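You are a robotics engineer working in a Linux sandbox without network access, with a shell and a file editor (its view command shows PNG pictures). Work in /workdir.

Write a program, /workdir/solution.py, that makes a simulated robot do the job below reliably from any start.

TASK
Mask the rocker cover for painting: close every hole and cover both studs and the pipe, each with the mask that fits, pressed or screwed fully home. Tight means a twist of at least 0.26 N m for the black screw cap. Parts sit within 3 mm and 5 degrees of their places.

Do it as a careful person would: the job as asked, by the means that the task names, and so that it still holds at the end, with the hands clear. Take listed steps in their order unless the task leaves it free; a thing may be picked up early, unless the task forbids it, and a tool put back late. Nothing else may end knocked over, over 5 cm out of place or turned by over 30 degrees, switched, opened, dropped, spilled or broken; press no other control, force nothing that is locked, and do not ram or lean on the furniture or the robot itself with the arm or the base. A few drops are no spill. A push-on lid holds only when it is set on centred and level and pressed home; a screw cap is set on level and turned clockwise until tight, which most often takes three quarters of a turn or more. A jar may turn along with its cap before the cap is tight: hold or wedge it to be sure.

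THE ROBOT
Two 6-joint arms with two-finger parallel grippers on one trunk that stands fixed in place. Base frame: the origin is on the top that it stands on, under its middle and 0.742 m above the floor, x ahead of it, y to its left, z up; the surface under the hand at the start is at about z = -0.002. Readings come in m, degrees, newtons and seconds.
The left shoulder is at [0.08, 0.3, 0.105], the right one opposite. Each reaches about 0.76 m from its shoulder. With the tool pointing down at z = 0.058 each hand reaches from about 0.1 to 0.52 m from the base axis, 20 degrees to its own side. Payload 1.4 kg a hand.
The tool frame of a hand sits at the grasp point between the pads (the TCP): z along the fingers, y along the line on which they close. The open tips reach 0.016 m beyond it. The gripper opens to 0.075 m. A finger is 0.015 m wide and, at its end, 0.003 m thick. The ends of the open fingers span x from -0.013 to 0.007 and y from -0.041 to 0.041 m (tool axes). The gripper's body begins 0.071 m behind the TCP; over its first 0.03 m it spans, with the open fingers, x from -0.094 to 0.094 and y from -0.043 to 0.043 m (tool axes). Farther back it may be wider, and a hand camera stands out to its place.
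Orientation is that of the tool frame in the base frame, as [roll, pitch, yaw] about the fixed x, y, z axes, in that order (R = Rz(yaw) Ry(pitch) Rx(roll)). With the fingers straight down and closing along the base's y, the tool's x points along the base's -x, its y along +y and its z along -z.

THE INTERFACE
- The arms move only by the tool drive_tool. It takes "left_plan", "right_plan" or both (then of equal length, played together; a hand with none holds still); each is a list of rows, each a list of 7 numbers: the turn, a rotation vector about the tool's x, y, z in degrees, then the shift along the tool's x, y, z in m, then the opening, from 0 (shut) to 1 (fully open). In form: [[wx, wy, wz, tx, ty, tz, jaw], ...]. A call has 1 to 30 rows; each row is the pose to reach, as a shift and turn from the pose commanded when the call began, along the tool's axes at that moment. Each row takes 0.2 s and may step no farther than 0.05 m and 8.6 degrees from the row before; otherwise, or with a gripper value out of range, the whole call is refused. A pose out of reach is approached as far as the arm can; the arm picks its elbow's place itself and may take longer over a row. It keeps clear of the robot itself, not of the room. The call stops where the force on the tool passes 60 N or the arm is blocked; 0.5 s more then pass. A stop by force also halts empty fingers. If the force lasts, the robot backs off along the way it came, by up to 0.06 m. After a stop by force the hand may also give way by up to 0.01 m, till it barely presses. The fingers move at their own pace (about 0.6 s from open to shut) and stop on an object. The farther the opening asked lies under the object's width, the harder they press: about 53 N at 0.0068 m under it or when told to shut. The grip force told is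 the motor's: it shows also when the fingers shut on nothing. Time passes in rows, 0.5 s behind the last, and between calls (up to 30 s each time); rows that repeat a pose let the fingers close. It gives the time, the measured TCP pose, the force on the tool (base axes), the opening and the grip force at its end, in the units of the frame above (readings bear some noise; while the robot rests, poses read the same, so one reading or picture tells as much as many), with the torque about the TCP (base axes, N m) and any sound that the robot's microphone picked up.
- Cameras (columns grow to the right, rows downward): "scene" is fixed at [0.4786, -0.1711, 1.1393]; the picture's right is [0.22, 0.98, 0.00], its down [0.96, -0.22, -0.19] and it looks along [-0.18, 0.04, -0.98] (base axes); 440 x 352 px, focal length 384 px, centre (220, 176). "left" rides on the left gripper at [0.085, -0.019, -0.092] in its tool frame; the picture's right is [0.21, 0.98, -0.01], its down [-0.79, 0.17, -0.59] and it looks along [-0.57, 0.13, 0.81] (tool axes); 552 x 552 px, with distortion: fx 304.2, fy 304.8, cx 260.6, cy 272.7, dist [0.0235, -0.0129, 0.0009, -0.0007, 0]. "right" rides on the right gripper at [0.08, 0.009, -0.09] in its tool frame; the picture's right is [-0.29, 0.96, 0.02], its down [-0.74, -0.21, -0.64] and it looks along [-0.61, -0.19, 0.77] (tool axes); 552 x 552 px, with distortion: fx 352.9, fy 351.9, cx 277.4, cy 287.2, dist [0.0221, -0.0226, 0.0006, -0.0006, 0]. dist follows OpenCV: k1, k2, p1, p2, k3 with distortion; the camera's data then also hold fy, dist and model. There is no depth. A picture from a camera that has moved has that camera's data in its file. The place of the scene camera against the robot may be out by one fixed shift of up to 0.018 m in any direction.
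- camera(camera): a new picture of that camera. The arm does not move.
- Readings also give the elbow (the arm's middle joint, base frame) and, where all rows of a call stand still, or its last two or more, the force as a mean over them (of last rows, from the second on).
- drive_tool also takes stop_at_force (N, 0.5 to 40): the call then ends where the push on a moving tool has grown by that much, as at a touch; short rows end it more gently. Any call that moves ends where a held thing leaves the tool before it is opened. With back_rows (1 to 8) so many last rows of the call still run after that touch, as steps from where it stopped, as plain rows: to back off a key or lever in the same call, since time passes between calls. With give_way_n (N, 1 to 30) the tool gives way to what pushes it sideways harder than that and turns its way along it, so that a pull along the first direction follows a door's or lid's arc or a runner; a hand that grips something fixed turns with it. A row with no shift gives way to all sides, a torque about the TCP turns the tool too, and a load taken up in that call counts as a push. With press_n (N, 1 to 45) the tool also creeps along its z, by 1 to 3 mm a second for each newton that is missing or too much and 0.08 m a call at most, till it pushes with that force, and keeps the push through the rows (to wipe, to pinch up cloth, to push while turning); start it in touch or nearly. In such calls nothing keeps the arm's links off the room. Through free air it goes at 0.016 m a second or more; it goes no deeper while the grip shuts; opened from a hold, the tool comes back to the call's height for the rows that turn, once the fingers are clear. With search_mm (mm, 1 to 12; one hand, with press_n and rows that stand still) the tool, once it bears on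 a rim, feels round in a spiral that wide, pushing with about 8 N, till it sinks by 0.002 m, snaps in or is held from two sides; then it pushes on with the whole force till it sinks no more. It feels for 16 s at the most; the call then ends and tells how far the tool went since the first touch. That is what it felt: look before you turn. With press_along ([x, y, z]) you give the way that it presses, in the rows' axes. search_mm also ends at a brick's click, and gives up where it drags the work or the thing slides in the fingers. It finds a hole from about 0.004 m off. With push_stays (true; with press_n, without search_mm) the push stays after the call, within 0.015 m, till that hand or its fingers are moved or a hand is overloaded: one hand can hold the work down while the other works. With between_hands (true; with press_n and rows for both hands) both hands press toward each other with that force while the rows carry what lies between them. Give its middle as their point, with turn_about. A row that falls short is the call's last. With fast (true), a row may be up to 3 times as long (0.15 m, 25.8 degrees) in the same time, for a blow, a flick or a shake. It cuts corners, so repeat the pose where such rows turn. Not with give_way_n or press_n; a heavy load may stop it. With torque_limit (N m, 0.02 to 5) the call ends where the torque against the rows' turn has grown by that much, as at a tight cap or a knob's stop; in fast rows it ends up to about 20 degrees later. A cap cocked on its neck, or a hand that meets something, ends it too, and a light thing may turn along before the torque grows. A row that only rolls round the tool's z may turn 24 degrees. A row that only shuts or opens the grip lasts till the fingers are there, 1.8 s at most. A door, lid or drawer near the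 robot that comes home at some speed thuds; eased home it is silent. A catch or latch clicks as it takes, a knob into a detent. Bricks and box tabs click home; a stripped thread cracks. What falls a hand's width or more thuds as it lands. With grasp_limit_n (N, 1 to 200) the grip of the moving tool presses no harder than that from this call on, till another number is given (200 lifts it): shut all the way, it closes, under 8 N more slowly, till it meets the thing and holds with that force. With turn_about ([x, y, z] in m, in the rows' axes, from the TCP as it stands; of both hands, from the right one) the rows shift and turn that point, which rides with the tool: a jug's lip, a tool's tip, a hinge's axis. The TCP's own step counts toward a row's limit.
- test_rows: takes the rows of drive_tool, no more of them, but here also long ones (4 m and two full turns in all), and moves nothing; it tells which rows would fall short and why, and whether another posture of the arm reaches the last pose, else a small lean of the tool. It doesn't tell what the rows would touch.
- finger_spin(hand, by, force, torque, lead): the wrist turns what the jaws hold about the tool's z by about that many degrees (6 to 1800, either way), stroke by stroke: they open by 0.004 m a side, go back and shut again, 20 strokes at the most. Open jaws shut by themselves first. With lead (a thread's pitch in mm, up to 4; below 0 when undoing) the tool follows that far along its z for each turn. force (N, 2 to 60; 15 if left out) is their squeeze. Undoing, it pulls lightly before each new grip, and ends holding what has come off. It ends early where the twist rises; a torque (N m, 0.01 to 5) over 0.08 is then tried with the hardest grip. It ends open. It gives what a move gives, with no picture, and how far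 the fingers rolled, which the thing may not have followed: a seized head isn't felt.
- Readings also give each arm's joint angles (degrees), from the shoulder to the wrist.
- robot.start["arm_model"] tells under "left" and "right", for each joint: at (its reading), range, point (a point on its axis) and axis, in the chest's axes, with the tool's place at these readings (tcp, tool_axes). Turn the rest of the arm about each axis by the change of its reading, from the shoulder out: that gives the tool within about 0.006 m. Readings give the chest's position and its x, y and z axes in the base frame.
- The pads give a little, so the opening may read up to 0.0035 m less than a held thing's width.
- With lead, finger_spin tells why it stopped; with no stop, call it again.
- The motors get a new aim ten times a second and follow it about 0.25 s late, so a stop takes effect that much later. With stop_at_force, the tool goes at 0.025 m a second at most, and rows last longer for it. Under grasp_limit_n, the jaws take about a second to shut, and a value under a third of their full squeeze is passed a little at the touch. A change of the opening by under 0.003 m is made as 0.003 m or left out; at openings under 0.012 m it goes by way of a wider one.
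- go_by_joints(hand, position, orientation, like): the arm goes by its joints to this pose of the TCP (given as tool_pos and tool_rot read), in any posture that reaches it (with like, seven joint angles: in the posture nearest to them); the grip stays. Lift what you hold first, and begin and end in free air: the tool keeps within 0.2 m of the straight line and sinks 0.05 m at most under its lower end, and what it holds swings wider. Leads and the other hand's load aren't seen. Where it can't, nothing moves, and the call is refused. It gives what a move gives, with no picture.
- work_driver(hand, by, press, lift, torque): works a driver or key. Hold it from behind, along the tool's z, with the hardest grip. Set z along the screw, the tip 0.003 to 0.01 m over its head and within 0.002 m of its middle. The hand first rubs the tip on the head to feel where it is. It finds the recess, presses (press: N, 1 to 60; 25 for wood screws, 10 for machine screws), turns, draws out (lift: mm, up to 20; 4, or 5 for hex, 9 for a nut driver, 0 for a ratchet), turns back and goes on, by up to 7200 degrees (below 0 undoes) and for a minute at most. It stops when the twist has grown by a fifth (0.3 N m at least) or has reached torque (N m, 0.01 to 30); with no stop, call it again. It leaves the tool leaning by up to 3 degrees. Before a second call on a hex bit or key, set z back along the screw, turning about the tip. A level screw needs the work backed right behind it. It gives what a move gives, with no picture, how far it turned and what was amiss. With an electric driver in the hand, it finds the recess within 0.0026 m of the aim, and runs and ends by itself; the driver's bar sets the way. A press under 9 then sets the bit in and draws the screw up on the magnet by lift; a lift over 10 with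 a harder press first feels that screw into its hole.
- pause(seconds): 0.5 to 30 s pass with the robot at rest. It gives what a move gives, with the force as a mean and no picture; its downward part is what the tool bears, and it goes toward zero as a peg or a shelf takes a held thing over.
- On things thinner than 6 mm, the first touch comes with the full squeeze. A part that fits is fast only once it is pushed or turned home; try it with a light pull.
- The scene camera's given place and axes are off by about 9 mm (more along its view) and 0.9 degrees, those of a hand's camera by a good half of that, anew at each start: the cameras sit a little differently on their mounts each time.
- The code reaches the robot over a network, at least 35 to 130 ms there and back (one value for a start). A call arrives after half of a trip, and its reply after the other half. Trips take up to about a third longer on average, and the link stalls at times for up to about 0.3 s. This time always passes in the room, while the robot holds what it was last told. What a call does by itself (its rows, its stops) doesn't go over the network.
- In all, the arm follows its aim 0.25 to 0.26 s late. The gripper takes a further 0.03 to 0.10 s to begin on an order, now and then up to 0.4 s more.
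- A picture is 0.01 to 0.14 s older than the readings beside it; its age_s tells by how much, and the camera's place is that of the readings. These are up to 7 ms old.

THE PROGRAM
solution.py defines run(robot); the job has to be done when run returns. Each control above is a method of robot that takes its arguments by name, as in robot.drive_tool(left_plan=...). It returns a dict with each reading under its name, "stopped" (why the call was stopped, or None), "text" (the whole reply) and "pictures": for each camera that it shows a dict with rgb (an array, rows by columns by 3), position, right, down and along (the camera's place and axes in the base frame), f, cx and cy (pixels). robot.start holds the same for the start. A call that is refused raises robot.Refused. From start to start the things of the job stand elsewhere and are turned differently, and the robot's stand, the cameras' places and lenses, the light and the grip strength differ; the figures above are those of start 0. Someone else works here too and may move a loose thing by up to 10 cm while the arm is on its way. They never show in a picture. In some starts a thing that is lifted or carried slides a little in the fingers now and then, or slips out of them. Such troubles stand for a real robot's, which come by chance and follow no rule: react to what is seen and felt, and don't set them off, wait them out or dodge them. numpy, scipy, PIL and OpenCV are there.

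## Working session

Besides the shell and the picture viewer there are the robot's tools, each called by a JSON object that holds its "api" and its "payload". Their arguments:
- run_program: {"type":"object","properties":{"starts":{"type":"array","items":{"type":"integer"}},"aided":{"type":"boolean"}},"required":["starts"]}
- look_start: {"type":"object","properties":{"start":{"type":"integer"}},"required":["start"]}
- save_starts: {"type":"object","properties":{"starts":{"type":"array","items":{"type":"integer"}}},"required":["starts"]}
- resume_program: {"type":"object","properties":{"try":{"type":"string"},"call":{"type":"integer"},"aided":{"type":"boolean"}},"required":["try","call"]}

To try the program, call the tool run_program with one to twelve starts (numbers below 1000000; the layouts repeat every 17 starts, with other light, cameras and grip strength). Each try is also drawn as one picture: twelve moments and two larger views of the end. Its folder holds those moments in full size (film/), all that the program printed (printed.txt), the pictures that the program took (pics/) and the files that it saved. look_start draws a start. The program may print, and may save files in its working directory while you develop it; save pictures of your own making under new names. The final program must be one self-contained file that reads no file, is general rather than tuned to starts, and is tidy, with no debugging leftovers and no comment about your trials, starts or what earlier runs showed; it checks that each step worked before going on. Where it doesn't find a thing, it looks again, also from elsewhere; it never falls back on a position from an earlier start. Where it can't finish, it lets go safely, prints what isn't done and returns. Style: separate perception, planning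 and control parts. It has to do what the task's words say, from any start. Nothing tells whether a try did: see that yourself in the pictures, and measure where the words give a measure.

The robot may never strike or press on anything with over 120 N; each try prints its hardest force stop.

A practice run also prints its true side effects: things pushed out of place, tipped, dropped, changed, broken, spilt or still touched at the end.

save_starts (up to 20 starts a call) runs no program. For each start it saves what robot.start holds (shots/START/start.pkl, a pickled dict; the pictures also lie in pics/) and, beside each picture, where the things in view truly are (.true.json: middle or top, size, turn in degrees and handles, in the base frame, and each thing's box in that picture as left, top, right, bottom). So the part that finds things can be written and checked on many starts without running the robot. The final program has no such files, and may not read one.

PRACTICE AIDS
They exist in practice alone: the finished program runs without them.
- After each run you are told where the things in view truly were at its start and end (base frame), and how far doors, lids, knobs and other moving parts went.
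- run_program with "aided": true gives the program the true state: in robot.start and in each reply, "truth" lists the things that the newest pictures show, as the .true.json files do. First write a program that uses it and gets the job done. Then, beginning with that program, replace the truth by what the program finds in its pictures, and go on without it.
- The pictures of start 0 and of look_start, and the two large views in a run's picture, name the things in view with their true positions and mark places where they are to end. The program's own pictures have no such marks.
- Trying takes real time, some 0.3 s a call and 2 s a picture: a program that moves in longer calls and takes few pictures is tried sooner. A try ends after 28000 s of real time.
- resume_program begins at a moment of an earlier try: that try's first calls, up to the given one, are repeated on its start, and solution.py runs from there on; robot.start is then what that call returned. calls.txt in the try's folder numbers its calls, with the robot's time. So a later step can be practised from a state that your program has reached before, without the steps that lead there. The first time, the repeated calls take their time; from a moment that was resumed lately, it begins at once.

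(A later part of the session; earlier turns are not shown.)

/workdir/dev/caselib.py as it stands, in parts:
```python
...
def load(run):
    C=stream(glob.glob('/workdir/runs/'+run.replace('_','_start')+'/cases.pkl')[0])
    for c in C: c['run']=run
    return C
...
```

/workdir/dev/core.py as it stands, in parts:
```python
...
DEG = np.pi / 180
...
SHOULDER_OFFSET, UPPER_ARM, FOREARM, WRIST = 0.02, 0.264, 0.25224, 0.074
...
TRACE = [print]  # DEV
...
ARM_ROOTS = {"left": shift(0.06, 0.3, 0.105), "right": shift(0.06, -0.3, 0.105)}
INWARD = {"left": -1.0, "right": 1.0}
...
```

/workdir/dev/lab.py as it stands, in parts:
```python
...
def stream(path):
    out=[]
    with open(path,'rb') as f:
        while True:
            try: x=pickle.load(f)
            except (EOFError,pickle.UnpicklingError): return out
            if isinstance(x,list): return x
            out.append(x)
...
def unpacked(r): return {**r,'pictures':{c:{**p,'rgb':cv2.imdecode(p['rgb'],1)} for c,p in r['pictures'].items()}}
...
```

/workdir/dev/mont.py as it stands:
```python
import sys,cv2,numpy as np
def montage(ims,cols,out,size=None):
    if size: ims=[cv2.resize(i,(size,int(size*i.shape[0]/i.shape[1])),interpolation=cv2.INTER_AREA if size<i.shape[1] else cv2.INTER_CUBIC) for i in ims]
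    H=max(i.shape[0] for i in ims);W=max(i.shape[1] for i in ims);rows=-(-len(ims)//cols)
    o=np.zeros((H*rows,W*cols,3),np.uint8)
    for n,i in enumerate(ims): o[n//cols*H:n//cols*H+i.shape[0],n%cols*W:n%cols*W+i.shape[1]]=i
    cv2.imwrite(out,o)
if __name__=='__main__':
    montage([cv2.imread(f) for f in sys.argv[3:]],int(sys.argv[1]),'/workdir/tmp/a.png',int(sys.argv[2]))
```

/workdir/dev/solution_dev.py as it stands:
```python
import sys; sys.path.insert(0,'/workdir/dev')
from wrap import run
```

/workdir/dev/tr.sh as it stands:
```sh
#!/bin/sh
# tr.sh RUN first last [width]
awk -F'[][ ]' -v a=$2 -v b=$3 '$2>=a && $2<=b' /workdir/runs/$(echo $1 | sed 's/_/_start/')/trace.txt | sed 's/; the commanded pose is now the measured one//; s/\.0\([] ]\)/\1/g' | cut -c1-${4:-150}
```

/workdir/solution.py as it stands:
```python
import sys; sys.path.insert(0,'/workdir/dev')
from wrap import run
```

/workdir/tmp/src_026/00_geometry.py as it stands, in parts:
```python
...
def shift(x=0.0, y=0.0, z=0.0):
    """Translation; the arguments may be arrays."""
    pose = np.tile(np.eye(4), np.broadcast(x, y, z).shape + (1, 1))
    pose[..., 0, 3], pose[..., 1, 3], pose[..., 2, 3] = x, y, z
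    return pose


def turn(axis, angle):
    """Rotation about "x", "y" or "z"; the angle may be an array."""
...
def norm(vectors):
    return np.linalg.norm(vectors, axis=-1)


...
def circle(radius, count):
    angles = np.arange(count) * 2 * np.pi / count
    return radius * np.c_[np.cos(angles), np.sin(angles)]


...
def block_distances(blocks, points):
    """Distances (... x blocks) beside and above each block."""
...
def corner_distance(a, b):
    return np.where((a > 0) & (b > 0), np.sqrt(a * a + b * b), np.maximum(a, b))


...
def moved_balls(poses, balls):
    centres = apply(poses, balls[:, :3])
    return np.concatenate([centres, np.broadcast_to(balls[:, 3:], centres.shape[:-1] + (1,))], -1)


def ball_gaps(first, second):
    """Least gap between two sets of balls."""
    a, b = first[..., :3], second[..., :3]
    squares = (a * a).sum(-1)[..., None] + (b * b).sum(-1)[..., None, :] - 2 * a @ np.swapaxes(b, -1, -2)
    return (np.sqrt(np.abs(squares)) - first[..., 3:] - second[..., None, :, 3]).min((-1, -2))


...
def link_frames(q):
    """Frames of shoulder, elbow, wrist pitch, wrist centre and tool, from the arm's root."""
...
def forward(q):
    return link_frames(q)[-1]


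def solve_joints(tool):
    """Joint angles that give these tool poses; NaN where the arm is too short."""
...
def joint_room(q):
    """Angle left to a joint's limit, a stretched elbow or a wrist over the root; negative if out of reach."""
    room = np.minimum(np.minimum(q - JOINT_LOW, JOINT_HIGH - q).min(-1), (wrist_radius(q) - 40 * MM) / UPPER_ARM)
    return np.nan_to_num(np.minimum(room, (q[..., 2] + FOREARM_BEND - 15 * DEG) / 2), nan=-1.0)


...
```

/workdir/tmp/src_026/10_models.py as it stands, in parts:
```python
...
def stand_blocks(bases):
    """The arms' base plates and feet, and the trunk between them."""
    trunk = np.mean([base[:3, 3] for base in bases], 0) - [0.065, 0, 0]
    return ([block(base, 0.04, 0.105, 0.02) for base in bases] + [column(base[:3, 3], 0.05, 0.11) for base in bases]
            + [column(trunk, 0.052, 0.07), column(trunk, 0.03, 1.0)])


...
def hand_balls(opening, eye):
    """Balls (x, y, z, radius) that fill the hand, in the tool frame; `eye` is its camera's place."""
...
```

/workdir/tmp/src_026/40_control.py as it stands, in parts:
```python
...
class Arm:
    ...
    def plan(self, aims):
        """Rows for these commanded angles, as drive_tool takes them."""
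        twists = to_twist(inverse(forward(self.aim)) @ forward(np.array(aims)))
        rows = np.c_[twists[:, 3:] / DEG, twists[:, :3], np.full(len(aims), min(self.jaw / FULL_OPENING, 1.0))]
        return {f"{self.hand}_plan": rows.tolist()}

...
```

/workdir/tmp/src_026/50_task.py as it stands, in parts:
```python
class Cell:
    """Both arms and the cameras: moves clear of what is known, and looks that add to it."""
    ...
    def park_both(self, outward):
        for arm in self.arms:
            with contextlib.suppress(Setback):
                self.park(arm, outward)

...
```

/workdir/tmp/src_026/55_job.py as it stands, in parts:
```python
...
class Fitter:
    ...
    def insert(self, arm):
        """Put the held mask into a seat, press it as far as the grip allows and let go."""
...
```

```bash
cd /workdir && cat dev/cases.py dev/refit.py dev/caselib.py dev/ed.py; sh dev/tr.sh 026_11 870 1120 170 | grep -v "held\|examine" | head -70
```

```text
# records the inputs of every fit, with the truth, for offline tests
import sys,pickle,copy; sys.path.insert(0,'/workdir/dev')
import numpy as np, cv2, core
def pack_view(v):
    d=dict(vars(v)); d['rgb']=cv2.imencode('.png',v.rgb)[1]; d['hidden']=cv2.imencode('.png',v.hidden)[1]; return copy.deepcopy(d)
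def unpack_view(d):
    v=core.View.__new__(core.View); vars(v).update({"doubt":.003,**copy.deepcopy(d)}); v.rgb=cv2.imdecode(d['rgb'],1); v.hidden=cv2.imdecode(d['hidden'],0); return v
def record(R,T):
    S={}; F=open('cases.pkl','wb')
    init=core.Bench.__init__
    def init2(B,*a): init(B,*a); S['B']=B
    core.Bench.__init__=init2
    def add(tag,kind,view,**k):
        B=S['B']; pickle.dump(dict(tag=tag,n=len(T.fits),call=len(R.log)-1,kind=kind.name,scale=B.scale,cover=B.cover,view=pack_view(view),truth=R.truth,truth0=list(R.fixed.values()),boards=copy.deepcopy(B.boards),stand=B.stand,**copy.deepcopy(k)),F); F.flush()
    fh,fs,rf=core.fit_held,core.fit_seated,core.Bench.refit
    def fit_held(kind,view,*a,**k): add('held',kind,view,args=a,kw=k); return fh(kind,view,*a,**k)
    def fit_seated(kind,view,*a): add('seated',kind,view,args=a); return fs(kind,view,*a)
    def refit(B,m,view): add('examine',m.kind,view,args=(m.point,m.floor,m.doubt,len(m.patches))); return rf(B,m,view)
    core.fit_held,core.fit_seated,core.Bench.refit=fit_held,fit_seated,refit
# refit.py RUN TAG[,TAG] [n ...] [-v] : fits again offline, prints errors against the truth; pictures of the listed ones
import sys; sys.path.insert(0,'/workdir/dev')
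from caselib import *
args=[a for a in sys.argv[1:] if a[0]!='-']; only=list(map(int,args[2:])); last={}; ims=[]; E={}
if '-v' in sys.argv: VERBOSE.append(1)
def tr(tag,*a):
    if isinstance(a[0],Kind): last['a']=a
    else: print('   ',tag,*[x.ravel() if isinstance(x,np.ndarray) else x for x in a])
TRACE[0]=tr; t0=time.time()
for run in args[0].split(','):
  C=load(run); m=None
  for i,c in enumerate(C):
    needed=c['tag']=='examine' and i+1<len(C) and C[i+1]['n'] in only and C[i+1]['tag']=='examine' and C[i+1]['args'][3]
    if c['tag'] not in args[1] or (only and c['n'] not in only and not needed): continue
    v=cases.unpack_view(c['view']); k=kind_of(c); a=c['args']; last.clear()
    if c['tag']=='held':
        pushed=len(a)>3 and (a[3] is True or np.ndim(a[3]) and a[3][2]>3*MM); held=a[1]
        fit_held(k,v,a[0],held,a[2],bool(pushed))
    elif c['tag']=='seated': fit_seated(k,v,*a)
    else:
        B=bench(c); m=Mask(k,a[0],a[1],a[2],0,patches=m.patches if m and a[3] else []); B.masks=[m]; B.refit(m,v)
    if not last: print(c['n'],'nothing'); continue
    k,shape,f,P=last['a'][:4]; p=apply(f.pose,k.middle[None])[0]; t,tilt=truth_of(c,p); mine=np.arccos(f.pose[2,2])/DEG; e=(p-t)/MM
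    E.setdefault((c['tag'],k.name),[]).append([*e,mine-tilt,f.overlap,f.merit])
    if only or abs(mine-tilt)>6 or f.overlap<.8 or abs(e[2])>4: print(run,c['n'],c['tag'],k.name.split()[0],f'tilt {mine:.0f}/{tilt} ov {f.overlap:.2f}/{f.merit:.2f}',e.round(1))
    if c['n'] in only: ims.append(overlay(v,shape,f.pose,220,f"{c['n']} {f.overlap:.2f}/{f.merit:.2f}",zoom=.6,patch=P[-1] if '-p' in sys.argv else None))
if not only:
    for k,e in E.items(): print(*k,len(e),'median',np.nanmedian(e,0).round(2),'mad',(1.5*np.nanmedian(abs(e-np.nanmedian(e,0)),0))[:4].round(1))
print('cpu',round(time.time()-t0))
if ims: ims+=[ims[0]*0]*(-len(ims)%6 if len(ims)>6 else 0); cv2.imwrite('/workdir/tmp/a.png',np.vstack([np.hstack(ims[i:i+6]) for i in range(0,len(ims),6)]))
import sys; sys.path.insert(0,'/workdir/dev')
from lab import *
import core,cases,glob
def load(run):
    C=stream(glob.glob('/workdir/runs/'+run.replace('_','_start')+'/cases.pkl')[0])
    for c in C: c['run']=run
    return C
_B={}
def bench(c):
    k=(c['run'])
    if k not in _B: _B[k]=Bench(c['cover'],c['scale'],list(ARM_ROOTS.values()))
    B=_B[k]; B.boards=c['boards']; B.stand=c['stand']; return B
def kind_of(c): return [k for k in bench(c).kinds if k.name==c['kind']][0]
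def truth_of(c,near):
    t0=[t for t in c['truth0'] if t['name']=='rocker cover'][0]; z0=min(t['foot_top_z'][0] for t in c['truth0'] if t['name']=='mask board')
    W=c['cover']@inverse(shift(*t0['centre'][:2],z0)@turn('z',t0['yaw']*DEG))
    T=[(apply(W,np.array([t['centre']]))[0],t['tilt']) for t in c['truth'] if t['name']==c['kind']]
    return min(T,key=lambda t:norm(t[0]-near),default=(np.full(3,np.nan),np.nan))
def point_of(c):
    k=kind_of(c); a=c['args']
    return apply(a[0]@a[1],k.middle[None])[0] if c['tag']=='held' else apply(a[0],k.middle[None])[0] if c['tag']=='seated' else a[0]
def crop(im,v,p,size=170,r=.03):
    c=v.project(p[None])[0]; z=size/2/(r/norm(p-v.eye)*v.focal[0]); return cv2.warpAffine(im,np.c_[np.eye(2)*z,size/2-z*c],(size,size),flags=cv2.INTER_CUBIC)
def sub(path,old,new,count=1):
    path='/workdir/'+path; s=open(path).read()
    assert s.count(old)==count or (count==0 and old in s), (path,old[:60],s.count(old))
    open(path,'w').write(s.replace(old,new))
def between(path,first,last,new):
    "replace from the start of `first` up to the start of `last` (None: the end)"
    path='/workdir/'+path; s=open(path).read(); assert s.count(first)==1,(first,s.count(first))
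    a=s.index(first); b=len(s) if last is None else s.index(last,a+1)
    open(path,'w').write(s[:a]+new+s[b:])
[870 t1096] test row 20: the arm would meet the robot's body; short by 0.005 m and 1 degre
[871 t1096] test row 14: the arm would meet the robot's body; short by 0.038 m and 8 degre
[872 t1096] test row 19: the arm would meet the robot's body; short by 0.047 m and 15 degr
[873 t1096] test row 23: the arm would meet the robot's body; short by 0.041 m and 6 degre
[873 t1096] SETBACK yellow bung no free way ['pick', 'approach', 'go', 'travel']
[873 t1096] next yellow bung [401.7 -353.6 61.9] 0.982 1
[876 t1101] next yellow bung [82.3 183.2 7.6] 0.363 2
[879 t1103] plan left 11 1 21.1 110 [-58 -31 153 57 32 80]
[880 t1103] test row 15: the arm would meet the robot's body; short by 0.004 m and 2 degre
[881 t1103] test row 17: the arm would meet the robot's body; short by 0.007 m and 2 degre
[882 t1103] test row 22: the arm would meet the robot's body; short by 0.016 m and 4 degre
[883 t1103] test row 18: the arm would meet the robot's body; short by 0.018 m and 5 degre
[884 t1103] test row 21: the arm would meet the robot's body; short by 0.005 m and 1 degre
[885 t1103] test row 14: the arm would meet the robot's body; short by 0.045 m and 12 degr
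[886 t1103] test row 21: the arm would meet the robot's body; short by 0.011 m and 3 degre
[887 t1103] test row 15: the arm would meet the robot's body; short by 0.006 m and 2 degre
[887 t1103] SETBACK yellow bung no free way ['pick', 'approach', 'go', 'travel']
[890 t1108] plan left 8.51 1 21.1 50 [-118 7 137 59 -21 9]
[891 t1108] test row 12: the arm would meet the robot's body; short by 0.011 m and 17 degr
[892 t1108] test row 16: the arm would meet the robot's body; short by 0.025 m and 12 degr
[893 t1108] test row 16: the arm would meet the robot's body; short by 0.016 m and 11 degr
[894 t1108] test row 9: the arm would meet the robot's body; short by 0.006 m and 4 degree
[895 t1108] test row 15: the arm would meet the robot's body; short by 0.016 m and 5 degre
[896 t1108] test row 7: the arm would meet the robot's body; short by 0.002 m and 6 degree
[896 t1108] SETBACK yellow bung no free way ['pick', 'approach', 'go', 'travel']
[899 t1112] plan left 11.7 1 14.1 110 [-56 9 132 73 33 91]
[900 t1112] test row 22: the arm would meet the robot's body; short by 0.016 m and 4 degre
[901 t1112] test row 15: the arm would meet the robot's body; short by 0.011 m and 3 degre
[902 t1112] test row 23: the arm would meet the robot's body; short by 0.015 m and 5 degre
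[903 t1112] test row 27: the arm would meet the robot's body; short by 0.016 m and 4 degre
[904 t1112] test row 18: the arm would meet the robot's body; short by 0.016 m and 5 degre
[905 t1112] test row 23: the arm would meet the robot's body; short by 0.015 m and 4 degre
[906 t1112] test row 21: the arm would meet the robot's body; short by 0.018 m and 7 degre
[907 t1112] test row 16: the arm would meet the robot's body; short by 0.011 m and 2 degre
[907 t1112] SETBACK yellow bung no free way ['pick', 'approach', 'go', 'travel']
[910 t1116] plan left 11.8 1 21.1 90 [-79 -18 145 57 15 61]
[911 t1116] test row 20: the arm would meet the robot's body; short by 0.012 m and 3 degre
[912 t1116] test row 23: the arm would meet the robot's body; short by 0.006 m and 1 degre
[913 t1116] test row 20: the arm would meet the robot's body; short by 0.014 m and 5 degre
[914 t1116] test row 23: the arm would meet the robot's body; short by 0.032 m and 8 degre
[915 t1116] test row 15: the arm would meet the robot's body; short by 0.034 m and 9 degre
[916 t1116] test row 22: the arm would meet the robot's body; short by 0.009 m and 3 degre
[917 t1116] test row 20: the arm would meet the robot's body; short by 0.034 m and 10 degr
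[918 t1116] test row 23: the arm would meet the robot's body; short by 0.003 m and 1 degre
[918 t1116] SETBACK yellow bung no free way ['pick', 'approach', 'go', 'travel']
[921 t1120] plan left 11.5 1 21.1 70 [-87 10 129 70 9 61]
[922 t1120] test row 20: the arm would meet the robot's body; short by 0.004 m and 3 degre
[923 t1120] test row 19: the arm would meet the robot's body; short by 0.005 m and 5 degre
[924 t1120] test row 22: the arm would meet the robot's body; short by 0.011 m and 6 degre
[925 t1120] test row 22: the arm would meet the robot's body; short by 0.011 m and 7 degre
[926 t1120] test row 24: the arm would meet the robot's body; short by 0.011 m and 6 degre
[927 t1120] test row 21: the arm would meet the robot's body; short by 0.016 m and 4 degre
[928 t1120] test row 23: the arm would meet the robot's body; short by 0.014 m and 4 degre
[929 t1120] test row 17: the arm would meet the robot's body; short by 0.014 m and 3 degre
[929 t1120] SETBACK yellow bung no free way ['pick', 'approach', 'go', 'travel']
[931 t1124] stopped None ["left hand out of reach, approached as far as the arm can: row 3 (row 3: the arm would meet the robot's body; short by 0.003 m and 2 degrees)"]
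[933 t1125] SETBACK yellow bung the arm fell short ['pick', 'go_viewing', 'go', 'travel', 'travel', 'command']
[933 t1125] search 80
[938 t1135] search 20
[943 t1141] search 130
[948 t1150] search [0.2 -0.2 0]
[952 t1159] next yellow bung [82.1 183.5 8] 0.363 3
[956 t1167] plan left 12.7 1 21.1 70 [-96 -4 138 59 0 45]
[957 t1167] test row 9: the arm would meet the robot's body; short by 0.004 m and 6 degree
[958 t1167] test row 10: the arm would meet the robot's body; short by 0.009 m and 9 degre
[959 t1167] test row 12: the arm would meet the robot's body; short by 0.009 m and 6 degre
[960 t1167] test row 12: the arm would meet the robot's body; short by 0.011 m and 8 degre
[961 t1167] test row 13: the arm would meet the robot's body; short by 0.005 m and 2 degre
[962 t1167] test row 15: the arm would meet the robot's body; short by 0.034 m and 9 degre
[963 t1167] test row 20: the arm would meet the robot's body; short by 0.029 m and 6 degre
```

```bash
cd /workdir && cat dev/lab.py | head -70; cat > tmp/q.py <<'E'
import sys; sys.path.insert(0,'/workdir/dev')
from lab import *
L=stream('/workdir/runs/026_start11/log.pkl')
for n in (880,891,957): print(L[n][0], len(list(L[n][1].values())[0]), unpacked(L[n][2])['text'][:700]); print()
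E
python3 tmp/q.py;  sh dev/tr.sh 026_11 964 1200 170 | grep -v "held\|examine\|test row" | head -50
```

```text
# development helpers: a logging robot and a small stand-in for the task layer
import sys,pickle,time,json; sys.path.insert(0,'/workdir/dev')
from core import *
np.set_printoptions(precision=2,suppress=True,linewidth=200)
def stream(path):
    out=[]
    with open(path,'rb') as f:
        while True:
            try: x=pickle.load(f)
            except (EOFError,pickle.UnpicklingError): return out
            if isinstance(x,list): return x
            out.append(x)
class Log:
    def __init__(s,robot):
        s.robot=robot; s.cap=1e9; s.log=[]; s.Refused=robot.Refused; s.start=robot.start; s.truth=robot.start.get('truth'); s.fixed={}
        s.file=None if isinstance(robot,Replay) else open('log.pkl','wb'); s.add('start',{},robot.start)
    def add(s,n,k,r):
        if s.file: pickle.dump((n,k,packed(n,r)),s.file); s.file.flush()
        s.log.append((n,k,{x:r[x] for x in('t','heard') if x in r}))
        if r.get('truth'): s.truth=r['truth']; s.fixed={**{t['name']:t for t in r['truth']},**s.fixed}
    def __getattr__(s,n):
        f=getattr(s.robot,n)
        def g(**k):
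            try: r=f(**k)
            except s.Refused as e: s.add(n,k,{'refused':str(e),'pictures':{}}); raise
            s.add(n,k,r)
            if n=='camera' and next(x['t'] for _,_,x in s.log[::-1] if 't' in x)>s.cap: raise End()
            return r
        return g
def overlay(view,solids,pose,size=200,text='',patch=None,zoom=0.75):
    P=solids.edges(view,pose)[1]; c=(P.min(0)+P.max(0))/2; z=size/2*zoom/max(abs(P-c).max(),5); M=np.c_[np.eye(2)*z,size/2-z*c]
    im=(255*(view.rgb[...,::-1]/255.)**0.7).astype('u1'); im[view.hidden>0]=im[view.hidden>0]*0.8+np.array([40,0,40])
    if patch is not None: im=np.dstack([patch.likeness*255,patch.likeness*255,patch.blob*255]).astype('u1')
    im=cv2.warpAffine(im,M,(size,size),flags=cv2.INTER_CUBIC)
    for q in (P-c)*z+size/2: im[int(round(q[1])),int(round(q[0]))]=(255,255,255) if patch is None else (0,0,255)
    cv2.putText(im,text,(1,11),0,.38,(0,0,0),2); cv2.putText(im,text,(1,11),0,.38,(255,255,255)); return im
from mont import montage
import traceback,copy,os
class Tracer:
    "writes trace.txt, fits.pkl and sheets of the fits"
    def __init__(s,R): s.R=R; s.f=open('trace.txt','w'); s.ims=[]; s.fits=[]; s.t0=time.time(); s.last=None; TRACE[0]=s
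    def now(s): return next(r['t'] for _,_,r in s.R.log[::-1] if 't' in r)
    def __call__(s,tag,*a):
        f=lambda x:'['+' '.join(f'{v:.1f}' if x.dtype.kind=='f' else str(v) for v in x.ravel())+']' if isinstance(x,np.ndarray) and x.ndim else f'{float(x):.3g}' if isinstance(x,(float,np.floating,np.ndarray)) else str(x)
        if a and isinstance(a[0],Kind):
            kind,solids,fit,patches=a[:4]; pose,ov=fit.pose,fit.overlap; n=len(s.fits); ims=[]
            for p in patches:
                try: ims.append(cv2.imencode('.jpg',overlay(p.view,solids,pose,260,f'{n} {tag} {ov:.2f}',zoom=.55),[1,93])[1])
                except Exception: pass
            s.fits.append(ims)
            a=(f'#{n}',kind.name.split()[0],*([(pose@shift(*kind.middle))[:3,3]/MM] if tag=='examine' else []),f'tilt {np.arccos(np.clip(pose[2,2],-1,1))/DEG:.0f} ov {ov:.2f}/{fit.merit:.2f}')+a[4:]
        if tag=='entry':
            seat,arm,nudge=a; t=true_thing(s.R,seat.kind.name,seat.point) if s.R.truth else {}
            a=(nudge,((arm.tool@arm.held)[:3,3]-seat.point)/MM,arm.reading('contact_force')[2],'true',t.get('centre',[0,0,0])[2],t.get('tilt'))
        if tag=='SETBACK': a+=([x.name for x in traceback.extract_tb(a[1].__traceback__)][1:],)
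        if tag in('press','screw'):
            s.f.write((f'\n[{len(s.R.log)-1}] {tag}' if s.last!=tag else '')+' '+'/'.join(f(round(x,1 if abs(x)>1.5 else 2) if not isinstance(x,str) else x) for x in a if not isinstance(x,str) or x))
        else: s.f.write(f'\n[{len(s.R.log)-1} t{s.now():.0f}] {tag} '+' '.join(map(f,a)))
        s.last=tag; s.f.flush()
    def close(s):
        pickle.dump(s.fits,open('fits.pkl','wb'))
        s('sounds',[(n,r['heard']) for n,(_,_,r) in enumerate(s.R.log) if r.get('heard') not in(None,'snap')],'real',time.time()-s.t0,'cpu',time.process_time(),'rss',__import__('resource').getrusage(0).ru_maxrss//1024)
def packed(n,r):
    return {**r,'pictures':{c:{**p,'rgb':cv2.imencode('.png',np.ascontiguousarray(p['rgb'],np.uint8))[1]} for c,p in r['pictures'].items()} if n in('start','camera') else {}}
def unpacked(r): return {**r,'pictures':{c:{**p,'rgb':cv2.imdecode(p['rgb'],1)} for c,p in r['pictures'].items()}}
class End(BaseException): pass
class Replay:
    "plays a logged run back; ends where the calls differ"
    class Refused(Exception): pass
    def __init__(s,run,upto=10**9): s.log=stream(f'/workdir/runs/{run}/log.pkl'); s.start=unpacked(s.log[0][2]); s.n=0; s.upto=upto
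test_rows 18 left hand would fall short: row 15, 16, 17, 18 (row 15: the arm would meet the robot's body; short by 0.004 m and 2.0 degrees; no clear posture reaches the last pose from here)

test_rows 17 left hand would fall short: row 12, 13, 14, 15, 16, 17 (row 12: the arm would meet the robot's body; short by 0.011 m and 17.0 degrees; no clear posture reaches the last pose from here; it does with the tool turned by [2.0, -29.0, -5.0] degrees about the base axes)

test_rows 13 left hand would fall short: row 9, 10, 11, 12, 13 (row 9: the arm would meet the robot's body; short by 0.004 m and 6.0 degrees; no clear posture reaches the last pose from here)

[964 t1167] SETBACK yellow bung no free way ['pick', 'approach', 'go', 'travel']
[967 t1171] plan left 13.4 1 21.1 100 [-78 -44 156 52 16 59]
[975 t1171] SETBACK yellow bung no free way ['pick', 'approach', 'go', 'travel']
[978 t1175] plan left 13.3 1 21.1 80 [-97 -22 148 52 0 41]
[986 t1175] SETBACK yellow bung no free way ['pick', 'approach', 'go', 'travel']
[989 t1180] plan left 14.8 1 21.1 90 [-73 1 134 67 20 73]
[997 t1180] SETBACK yellow bung no free way ['pick', 'approach', 'go', 'travel']
[1000 t1185] plan left 16.8 1 14.1 80 [-78 17 124 75 17 74]
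[1005 t1197] stopped None ["left hand out of reach, approached as far as the arm can: row 2 (row 2: the arm would meet the robot's body; short by 0.005 m and 0 degrees)"]
[1007 t1199] SETBACK yellow bung the arm fell short ['pick', 'close_on', 'reach', 'travel', 'command']
[1008 t1201] search [0.5 -0.2 0]
[1011 t1203] search [0.2 0 0]
[1017 t1213] search [0.2 -0.4 0]
[1021 t1223] search [0.5 0 0]
[1024 t1227] next yellow bung [-94.1 -529.9 12] 1.76 1
[1027 t1231] search [0.5 -0.4 0]
[1030 t1235] next yellow bung [80.6 182.3 10] 0.363 4
[1033 t1239] plan left 17.5 1 21.1 110 [-57 -4 140 66 33 86]
[1037 t1248] stopped None ["left hand out of reach, approached as far as the arm can: row 16 (row 16: the arm would meet the robot's body; short by 0.007 m and 2 degrees)
[1039 t1250] SETBACK yellow bung the arm fell short ['pick', 'approach', 'go', 'travel', 'travel', 'command']
[1039 t1250] search [0.1 -0.2 0]
[1044 t1262] search [0.1 -0.4 0]
[1053 t1267] SETBACK search no free way ['look_around', 'go_viewing', 'go', 'travel']
[1056 t1271] search [0.2 0.2 0]
[1060 t1279] search [0.2 -0.6 0]
[1063 t1283] search [0.5 0.2 0]
[1066 t1286] next yellow bung [79.8 182.5 7.4] 0.363 5
[1069 t1290] plan left 18.5 1 21.1 70 [-105 -12 144 54 -7 31]
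[1077 t1290] SETBACK yellow bung no free way ['pick', 'approach', 'go', 'travel']
[1080 t1294] plan left 15.5 1 21.1 110 [-59 -39 156 55 32 79]
[1088 t1294] SETBACK yellow bung no free way ['pick', 'approach', 'go', 'travel']
[1091 t1299] plan left 16.2 2 45 0 [-60 -14 144 53 11 -8]
[1107 t1320] grip [-3.3 -0.6 1.7] 31 28.7 51.2
[1108 t1321] stopped None ["left hand out of reach, approached as far as the arm can: row 3 (row 3: the arm would meet the robot's body; short by 0.013 m and 0 degrees)"]
[1110 t1323] SETBACK yellow bung the arm fell short ['pick', 'rise', 'reach', 'travel', 'command']
[1111 t1324] stopped None ["left hand out of reach, approached as far as the arm can: row 1 (row 1: the arm would meet the robot's body; short by 0.006 m and 0 degrees)"]
[1112 t1324] PRINT The left arm keeps its aim: it found no way there; nothing moved
[1119 t1334] set down yellow bung [195 38.1 6.6]
[1122 t1339] next yellow bung [195 38.1 6.6] 0 1
[1125 t1341] plan left 3.58 1 21.1 90 [-61 15 111 46 9 26]
[1132 t1352] grip [-0.3 -0.2 -1.1] 7.05 5.7 51.6
[1139 t1368] handover [303.3 -33.8 102.7] [-29 33 90 58 57 -64] [63 -16 123 43 14 -89] 10
[1141 t1368] offered #130 yellow tilt 38 ov 0.89/1.19 [-0.1 -1.5 -1.4]
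[1145 t1375] grip [0 0.1 -1.6] 11.3 9.4 51.2
[1161 t1397] entry [0 0] [-0.7 0 -2.8] 3.3 true 0.056 2
[1176 t1414] entry [0 0] [-2.3 -1 -5.1] 8.4 true 0.051 2
[1177] press 6/8.4 12/7.4 20/5.6 27/-0.68/snap
[1185 t1428] seated #136 yellow tilt 2 ov 0.94/1.29 [0.4 0.3 1.2]
[1189 t1437] PRINT All masks are home.
[1196 t1443] VERDICT 0 t=1437 bla-0.3 blu-0.1 blu-0.1 blu-0.1 blu-0.1 ora+0 red-0.4 gre+0.5 gre+0.5 yel-0.2 yel-0.2 yel-0.2 yel-0.2
```

```bash
cd /workdir && cat > dev/probe.py <<'E'
# where does the robot's own guard begin? test_rows only; nothing moves after parking
import sys; sys.path.insert(0,'/workdir/dev')
from lab import *
import re
def run(robot):
    TRACE[0]=lambda *a:0
    C=Cell(robot); C.park_both(20); rnd=np.random.default_rng(int(abs(robot.start['left_tool_pos'][1])*1e4)); out=[]; t0=time.time()
    def first(arm,rows):
        try: text=robot.test_rows(**arm.plan(rows))['text']
        except robot.Refused as e: return -1,str(e)
        m=re.search(r'\(row (\d+): ([^;]*);',text)
        return (int(m[1])-1,m[2]) if m else (None,'')
    for k in range(420):
        if time.time()-t0>420: break
        arm=C.arms[k%2]; s=INWARD[arm.hand]; arm.jaw=rnd.choice([.02,.075])
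        while 1:
            a=rnd.uniform(-145,145)*DEG if k%6<2 else s*rnd.uniform(35,140)*DEG; r=rnd.uniform(.06,.2 if k%6<2 else .36)
            T=shift(r*np.cos(a),r*np.sin(a),rnd.uniform(-.1,0.0 if k%5 else .15))@turn('z',rnd.uniform(0,7))@turn('y',np.pi-rnd.uniform(0,45)*DEG)@turn('z',rnd.uniform(0,7))
            q=solve_joints(T)
            if joint_room(q)>3*DEG: break
        mid=solve_joints(turn('z',-a*rnd.uniform(0,1)*(k%6>1))@shift(*(rnd.uniform(0,1,3)*[.15*np.cos(a),.15*np.sin(a),.12]))@T)
        if not joint_room(mid)>3*DEG: mid=(arm.aim+q)/2
        rows=np.r_[np.linspace(arm.aim,mid,13)[1:],np.linspace(mid,q,13)[1:]]
        n,why=first(arm,rows)
        if n is None: out.append((arm.hand,arm.jaw,rows,None,'')); continue
        if n<1: continue
        head=rows[:n][::-1][::2][::-1]; fine=np.r_[head,np.linspace(rows[n-1],rows[n],17)[1:]]
        m,why=first(arm,fine)
        if m is not None and m>=len(head): out.append((arm.hand,arm.jaw,fine[:m],fine[m],why))
    pickle.dump(out,open('probe.pkl','wb')); print(k,len(out),time.time()-t0)
E
printf "import sys; sys.path.insert(0,'/workdir/dev')\nfrom probe import run\n" > solution.py
```

```text
(no output)
```

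{"api": "run_program", "payload": {"starts": [11,6], "aided": true}}

```text
start 11: the program ran to its end; ended at 96 s after 679 calls; force stops 0; side effects: none; picture: runs/027_start11/film.png
truly, at the start (base frame, m): blue bung middle [0.501, -0.563, 0.01], turned 59.0 degrees; blue bung middle [0.205, -0.395, 0.01], turned 147.0 degrees; blue bung middle [0.094, -0.093, 0.01], turned 145.0 degrees; blue bung middle [0.386, 0.243, 0.01], turned -148.0 degrees; yellow bung middle [0.497, -0.403, 0.001], turned 65.0 degrees; yellow bung middle [0.086, 0.176, 0.001], turned 94.0 degrees; yellow bung middle [0.497, -0.258, 0.001], turned 63.0 degrees; yellow bung middle [0.142, -0.158, 0.001], turned -85.0 degrees; green stud cap middle [0.286, -0.482, 0.024], turned 61.0 degrees; red pipe cap middle [0.355, 0.16, 0.027], turned 129.0 degrees; black screw cap middle [0.22, -0.631, 0.008], turned -87.0 degrees; orange sensor mask middle [0.486, 0.05, 0.007], turned -174.0 degrees; mask board middle [0.319, -0.528, 0.004], turned 100.0 degrees; mask board middle [0.308, 0.132, 0.004], turned 93.0 degrees; rocker cover middle [0.334, -0.195, 0.033], turned 94.0 degrees
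truly, at the end (base frame, m): blue bung middle [0.501, -0.563, 0.01], turned 59.0 degrees; blue bung middle [0.205, -0.395, 0.01], turned 147.0 degrees; blue bung middle [0.094, -0.093, 0.01], turned 145.0 degrees; blue bung middle [0.386, 0.243, 0.01], turned -148.0 degrees; yellow bung middle [0.497, -0.403, 0.001], turned 65.0 degrees; yellow bung middle [0.086, 0.176, 0.001], turned 94.0 degrees; yellow bung middle [0.497, -0.258, 0.001], turned 63.0 degrees; yellow bung middle [0.142, -0.158, 0.001], turned -85.0 degrees; red pipe cap middle [0.355, 0.16, 0.027], turned 129.0 degrees; black screw cap middle [0.22, -0.631, 0.008], turned -87.0 degrees; orange sensor mask middle [0.486, 0.05, 0.007], turned -174.0 degrees; mask board middle [0.319, -0.528, 0.004], turned 100.0 degrees; rocker cover middle [0.334, -0.195, 0.033], turned 94.0 degrees; mask board middle [0.308, 0.132, 0.004], turned 93.0 degrees
419 409 174.86104655265808

start 6: the program ran to its end; ended at 50 s after 667 calls; force stops 0; side effects: none; picture: runs/027_start6/film.png
truly, at the start (base frame, m): blue bung middle [0.099, -0.139, 0.012], turned -95.0 degrees; blue bung middle [0.122, -0.22, 0.012], turned -128.0 degrees; blue bung middle [0.147, 0.176, 0.012], turned -73.0 degrees; blue bung middle [0.472, 0.263, 0.012], turned -87.0 degrees; yellow bung middle [0.366, -0.431, 0.003], turned -135.0 degrees; yellow bung middle [0.292, 0.467, 0.003], turned 117.0 degrees; yellow bung middle [0.209, -0.351, 0.003], turned -166.0 degrees; yellow bung middle [0.341, 0.255, 0.003], turned -11.0 degrees; green stud cap middle [0.324, -0.285, 0.027], turned -61.0 degrees; green stud cap middle [0.333, 0.374, 0.027], turned 145.0 degrees; red pipe cap middle [0.364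, 0.401, 0.03], turned -25.0 degrees; black screw cap middle [0.45, -0.406, 0.01], turned 119.0 degrees; orange sensor mask middle [0.523, 0.175, 0.009], turned -129.0 degrees; mask board middle [0.329, 0.347, 0.006], turned 92.0 degrees; mask board middle [0.325, -0.348, 0.006], turned 95.0 degrees; rocker cover middle [0.32, -0.012, 0.036], turned 90.0 degrees
truly, at the end (base frame, m): blue bung middle [0.099, -0.139, 0.012], turned -95.0 degrees; blue bung middle [0.122, -0.22, 0.012], turned -128.0 degrees; blue bung middle [0.147, 0.176, 0.012], turned -73.0 degrees; blue bung middle [0.472, 0.263, 0.012], turned -87.0 degrees; yellow bung middle [0.209, -0.351, 0.003], turned -166.0 degrees; yellow bung middle [0.341, 0.255, 0.003], turned -11.0 degrees; green stud cap middle [0.333, 0.374, 0.027], turned 145.0 degrees; red pipe cap middle [0.364, 0.401, 0.03], turned -25.0 degrees; black screw cap middle [0.45, -0.406, 0.01], turned 119.0 degrees; orange sensor mask middle [0.523, 0.175, 0.009], turned -129.0 degrees; mask board middle [0.329, 0.347, 0.006], turned 92.0 degrees; mask board middle [0.325, -0.348, 0.006], turned 95.0 degrees
419 407 126.83457326889038
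```

```bash
cd /workdir && cp dev/solution_dev.py solution.py && cat > dev/guard.py <<'E'
import sys; sys.path.insert(0,'/workdir/dev')
from lab import *
from collections import Counter
D=sum((pickle.load(open(f'/workdir/runs/027_start{s}/probe.pkl','rb')) for s in (11,6)),[])
EYE=np.array([.083,0,-.091])
def balls(hand,jaw,q):
    R=ARM_ROOTS[hand]; fr=link_frames(q)
    links=[np.array([(0,0,z,.045) for z in np.linspace(*sp,5)]) for sp in ((0.13,UPPER_ARM),(0.05,FOREARM))]
    return np.concatenate([moved_balls(R@fr[-1],hand_balls(jaw,EYE))]+[moved_balls(R@f,l) for f,l in zip(fr,links)],-2)
if __name__=='__main__':
    print(Counter(d[4] for d in D))
    S=stand_blocks(ARM_ROOTS.values())
    def gaps(h,j,q):
        b=balls(h,j,q); g=corner_distance(*block_distances(S,b))-b[...,3:]; g=np.stack([g[...,:2].min(-1),g[...,2:4].min(-1),g[...,4],g[...,5]],-1)
        return np.concatenate([g[...,:-10,:].min(-2),g[...,-10:,:].min((-2,-1))[...,None],ball_gaps(b[...,:-10,:],b[...,-10:-5,:])[...,None]],-1),g[...,:-10,:].argmin(-2)
    for why in set(d[4] for d in D)-{''}:
        G=np.array([gaps(d[0],d[1],d[3])[0] for d in D if d[4]==why])*1000
        print(why,'nearest',Counter(G.argmin(1).tolist()))
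        for k in range(6):
            g=G[G.argmin(1)==k,k]
            if len(g): print('  ',k,np.percentile(g,[0,10,25,50,75,90,100]).round())
    F=np.vstack([gaps(d[0],d[1],d[2])[0] for d in D])*1000; print('free',np.percentile(F,[0,.1,1,5],axis=0).round())
E
python3 dev/guard.py; python3 - <<'E'
import sys; sys.path.insert(0,'/workdir/dev')
from guard import *
ims=[]
B=[d for d in D if 'body' in d[4]]
def plot(f,title):
    im=np.full((330,560,3),255,'u1')
    def px(p): return (int(280-p[1]*520),int(210-p[0]*520))
    for d in D:
        for p in f(d[0],d[2]): cv2.circle(im,px(p),1,(200,200,200),-1)
    for d in B: 
        p=f(d[0],d[3]); cv2.circle(im,px(p),2,(int(np.clip(p[2]*900,0,255)),0,255-int(np.clip(p[2]*900,0,255))),-1)
    for R in ARM_ROOTS.values(): cv2.circle(im,px(R[:3,3]),26,(0,150,0))
    cv2.circle(im,px([-.005,0]),16,(0,150,0)); cv2.putText(im,title,(3,14),0,.5,(0,0,0)); ims.append(im)
plot(lambda h,q:(ARM_ROOTS[h]@forward(q))[...,:3,3],'tcp')
plot(lambda h,q:(ARM_ROOTS[h]@forward(q)@shift(-.044,0,-.07))[...,:3,3],'body')
plot(lambda h,q:(ARM_ROOTS[h]@forward(q)@shift(*EYE))[...,:3,3],'eye')
plot(lambda h,q:(ARM_ROOTS[h]@link_frames(q)[3])[...,:3,3],'wrist')
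cv2.imwrite('/workdir/tmp/a.png',np.vstack([np.hstack(ims[:2]),np.hstack(ims[2:])]))
E
```

```text
Counter({"the arm would meet the robot's body": 432, '': 346, 'joint 6 at its end (1 is at the shoulder)': 22, 'joint 4 at its end (1 is at the shoulder)': 15, 'joint 4, 6 at its end (1 is at the shoulder)': 1})
the arm would meet the robot's body nearest Counter({3: 132, 1: 122, 4: 56, 0: 51, 5: 42, 2: 29})
   0 [-19.   6.  13.  21.  32.  39.  69.]
   1 [-20.   2.  13.  18.  27.  36.  43.]
   2 [-9. -7. -3.  5.  9. 16. 30.]
   3 [-55. -41. -34. -22.  -7.   7.  51.]
   4 [-70. -50. -41. -28.  -8.  20.  74.]
   5 [-32. -20.  -6.   8.  16.  20.  30.]
joint 6 at its end (1 is at the shoulder) nearest Counter({4: 17, 2: 2, 3: 2, 0: 1})
   0 [64. 64. 64. 64. 64. 64. 64.]
   2 [60. 61. 62. 64. 66. 67. 68.]
   3 [51. 52. 53. 55. 57. 58. 59.]
   4 [27. 52. 65. 77. 79. 80. 80.]
joint 4, 6 at its end (1 is at the shoulder) nearest Counter({3: 1})
   3 [48. 48. 48. 48. 48. 48. 48.]
joint 4 at its end (1 is at the shoulder) nearest Counter({4: 8, 3: 6, 5: 1})
   3 [ 4.  5.  8. 21. 35. 49. 61.]
   4 [-2. 14. 21. 24. 45. 55. 65.]
   5 [55. 55. 55. 55. 55. 55. 55.]
free [[-20. -21. -20. -54. -71. -31.]
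 [ -3. -13. -12. -48. -60. -26.]
 [ 16.   5.   0. -37. -28.  -2.]
 [ 39.  22.  21.  -9.  18.  29.]]
```

View /workdir/tmp/a.png

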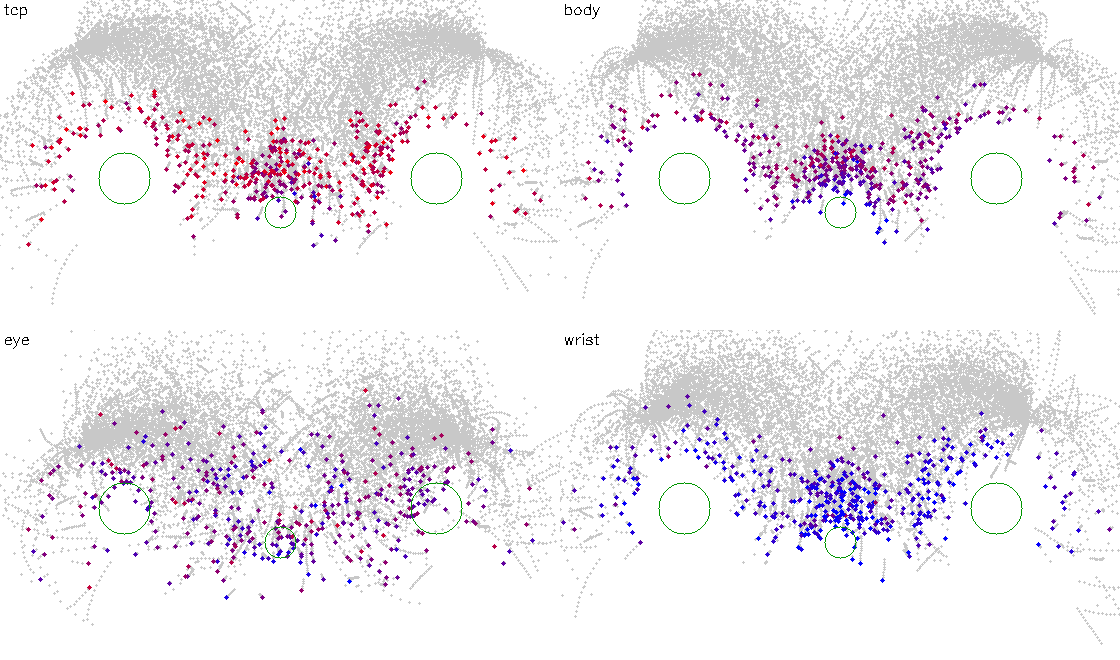

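```bash
cd /workdir && cat > tmp/q.py <<'E'
import sys; sys.path.insert(0,'/workdir/dev')
from guard import *
from scipy.optimize import least_squares
S=stand_blocks(ARM_ROOTS.values())
def tr(b): return (corner_distance(*block_distances(S[4:],b))-b[...,3:]).min((-1,-2))
Bd=[d for d in D if 'body' in d[4] and tr(balls(d[0],d[1],d[3]))>.04]
def loc(d,q): b=balls(d[0],d[1],q).copy(); b[...,:2]-=ARM_ROOTS[d[0]][:2,3]; return b
b=np.array([loc(d,d[3]) for d in Bd]); Q=np.array([d[3] for d in Bd]); print(len(b),b.shape)
Fr=np.vstack([loc(d,d[2][::2]) for d in D]); Fr=Fr[(norm(Fr[:,:-10,:2])-Fr[:,:-10,3]).min(1)<.13]; print(len(Fr))
n=b.shape[1]-10; grp=np.r_[[0]*(n-14),[1]*9,2,2,3,3,4]
def gap(p,b,full):
    h=b[:,:-10]; rad=h[...,3]+(np.r_[p[8],0,p[9:12]][grp] if full else 0)
    col=corner_distance(norm(h[...,:2])-p[0],h[...,2]-p[1])-p[2]-rad
    pl=corner_distance(corner_distance(abs(h[...,0])-p[3],abs(h[...,1])-p[4]),h[...,2]-.02)-p[5]-rad
    up=ball_gaps(np.concatenate([h[...,:3],rad[...,None]],-1),b[:,-10:-5])-p[6]
    return np.c_[col.min(1),pl.min(1),up],np.c_[col.argmin(1),pl.argmin(1)]
for full in (0,1):
  for t in (.05,.1,.15):
    p0=np.array([.05,t,.02,.04,.105,.015,0,0,0,0,0,0])
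    r=least_squares(lambda p:np.r_[gap(p,b,full)[0].min(1),np.minimum(gap(p,Fr,full)[0].min(1),0),.1*(p-p0)]*1000,p0,loss='soft_l1',f_scale=3,x_scale=.01,diff_step=None)
    g,w=gap(r.x,b,full); print(full,round(r.cost),(r.x*1000).round(),np.percentile(g.min(1)*1000,[0,5,25,50,75,95,100]).round(),Counter(g.argmin(1).tolist()),Counter(grp[w[g.argmin(1)==0,0]].tolist()))
for i in np.argsort(-g.min(1))[:8]: print((g[i]*1000).round(),(Q[i]/DEG).round(),Bd[i][:2])
E
python3 tmp/q.py
```

```text
Still running in the background as job /tmp/bash_jobs.1000/8d1cd34fcca1 (pid 9639).
```

```bash
cd /workdir && cat /tmp/bash_jobs.1000/8d1cd34fcca1/stdout; kill -- -$(cat /tmp/bash_jobs.1000/8d1cd34fcca1/pid); sed -i 's/min(1)<.13\]; print/min(1)<.105][::2]; print/; s/diff_step=None/max_nfev=25/; s/for t in (.05,.1,.15)/for t in (.06,.13)/' tmp/q.py && OMP_NUM_THREADS=1 timeout 400 python3 -u tmp/q.py
```

```text
215 (215, 72, 4)
1571
0 8438 [108. 153. -42.  -1.  70.  50. -20.   0.   0.   0.   0.   0.] [-32. -14.  -0.   5.  16.  31.  79.] Counter({0: 129, 1: 67, 2: 19}) Counter({0: 47, 4: 46, 1: 34, 2: 2})
0 8420 [108. 153. -42.  -1.  70.  50. -20.   0.   0.   0.   0.   0.] [-32. -14.  -0.   5.  16.  31.  79.] Counter({0: 129, 1: 67, 2: 19}) Counter({0: 47, 4: 46, 1: 34, 2: 2})
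1 5444 [ -6. 108.  78. -18.  53.  77.   9.   0. -10. -11. -19. -33.] [-25. -10.  -1.   3.   9.  26.  87.] Counter({0: 144, 1: 63, 2: 8}) Counter({1: 67, 4: 56, 0: 20, 2: 1})
1 5438 [ -5. 109.  77. -19.  52.  77.   9.  -0. -10. -11. -19. -33.] [-25. -10.  -1.   3.   9.  26.  87.] Counter({0: 144, 1: 63, 2: 8}) Counter({1: 68, 4: 56, 0: 19, 2: 1})
[111.  87. 111.] [  50.   18.  115.   80.  -21. -105.] ('right', np.float64(0.02))
[ 70.  67. 105.] [  59.  -14.  125.   75.  -12. -100.] ('right', np.float64(0.075))
[ 54.  66. 109.] [ 70. -27. 131.  71.  -1. -93.] ('right', np.float64(0.075))
[ 45.  55. 114.] [  63.  -27.  136.   65.    1. -100.] ('right', np.float64(0.02))
[ 42.  62. 103.] [-88. -29. 133.  69.  -0.  74.] ('left', np.float64(0.02))
[33. 32. 81.] [-72. -21. 136.  65.   0.  33.] ('left', np.float64(0.02))
[ 39.  32. 108.] [-103.  -16.  135.   67.  -14.  -77.] ('left', np.float64(0.02))
[30. 89. 39.] [-12. -13. 134.  67. -34.   4.] ('left', np.float64(0.02))
```

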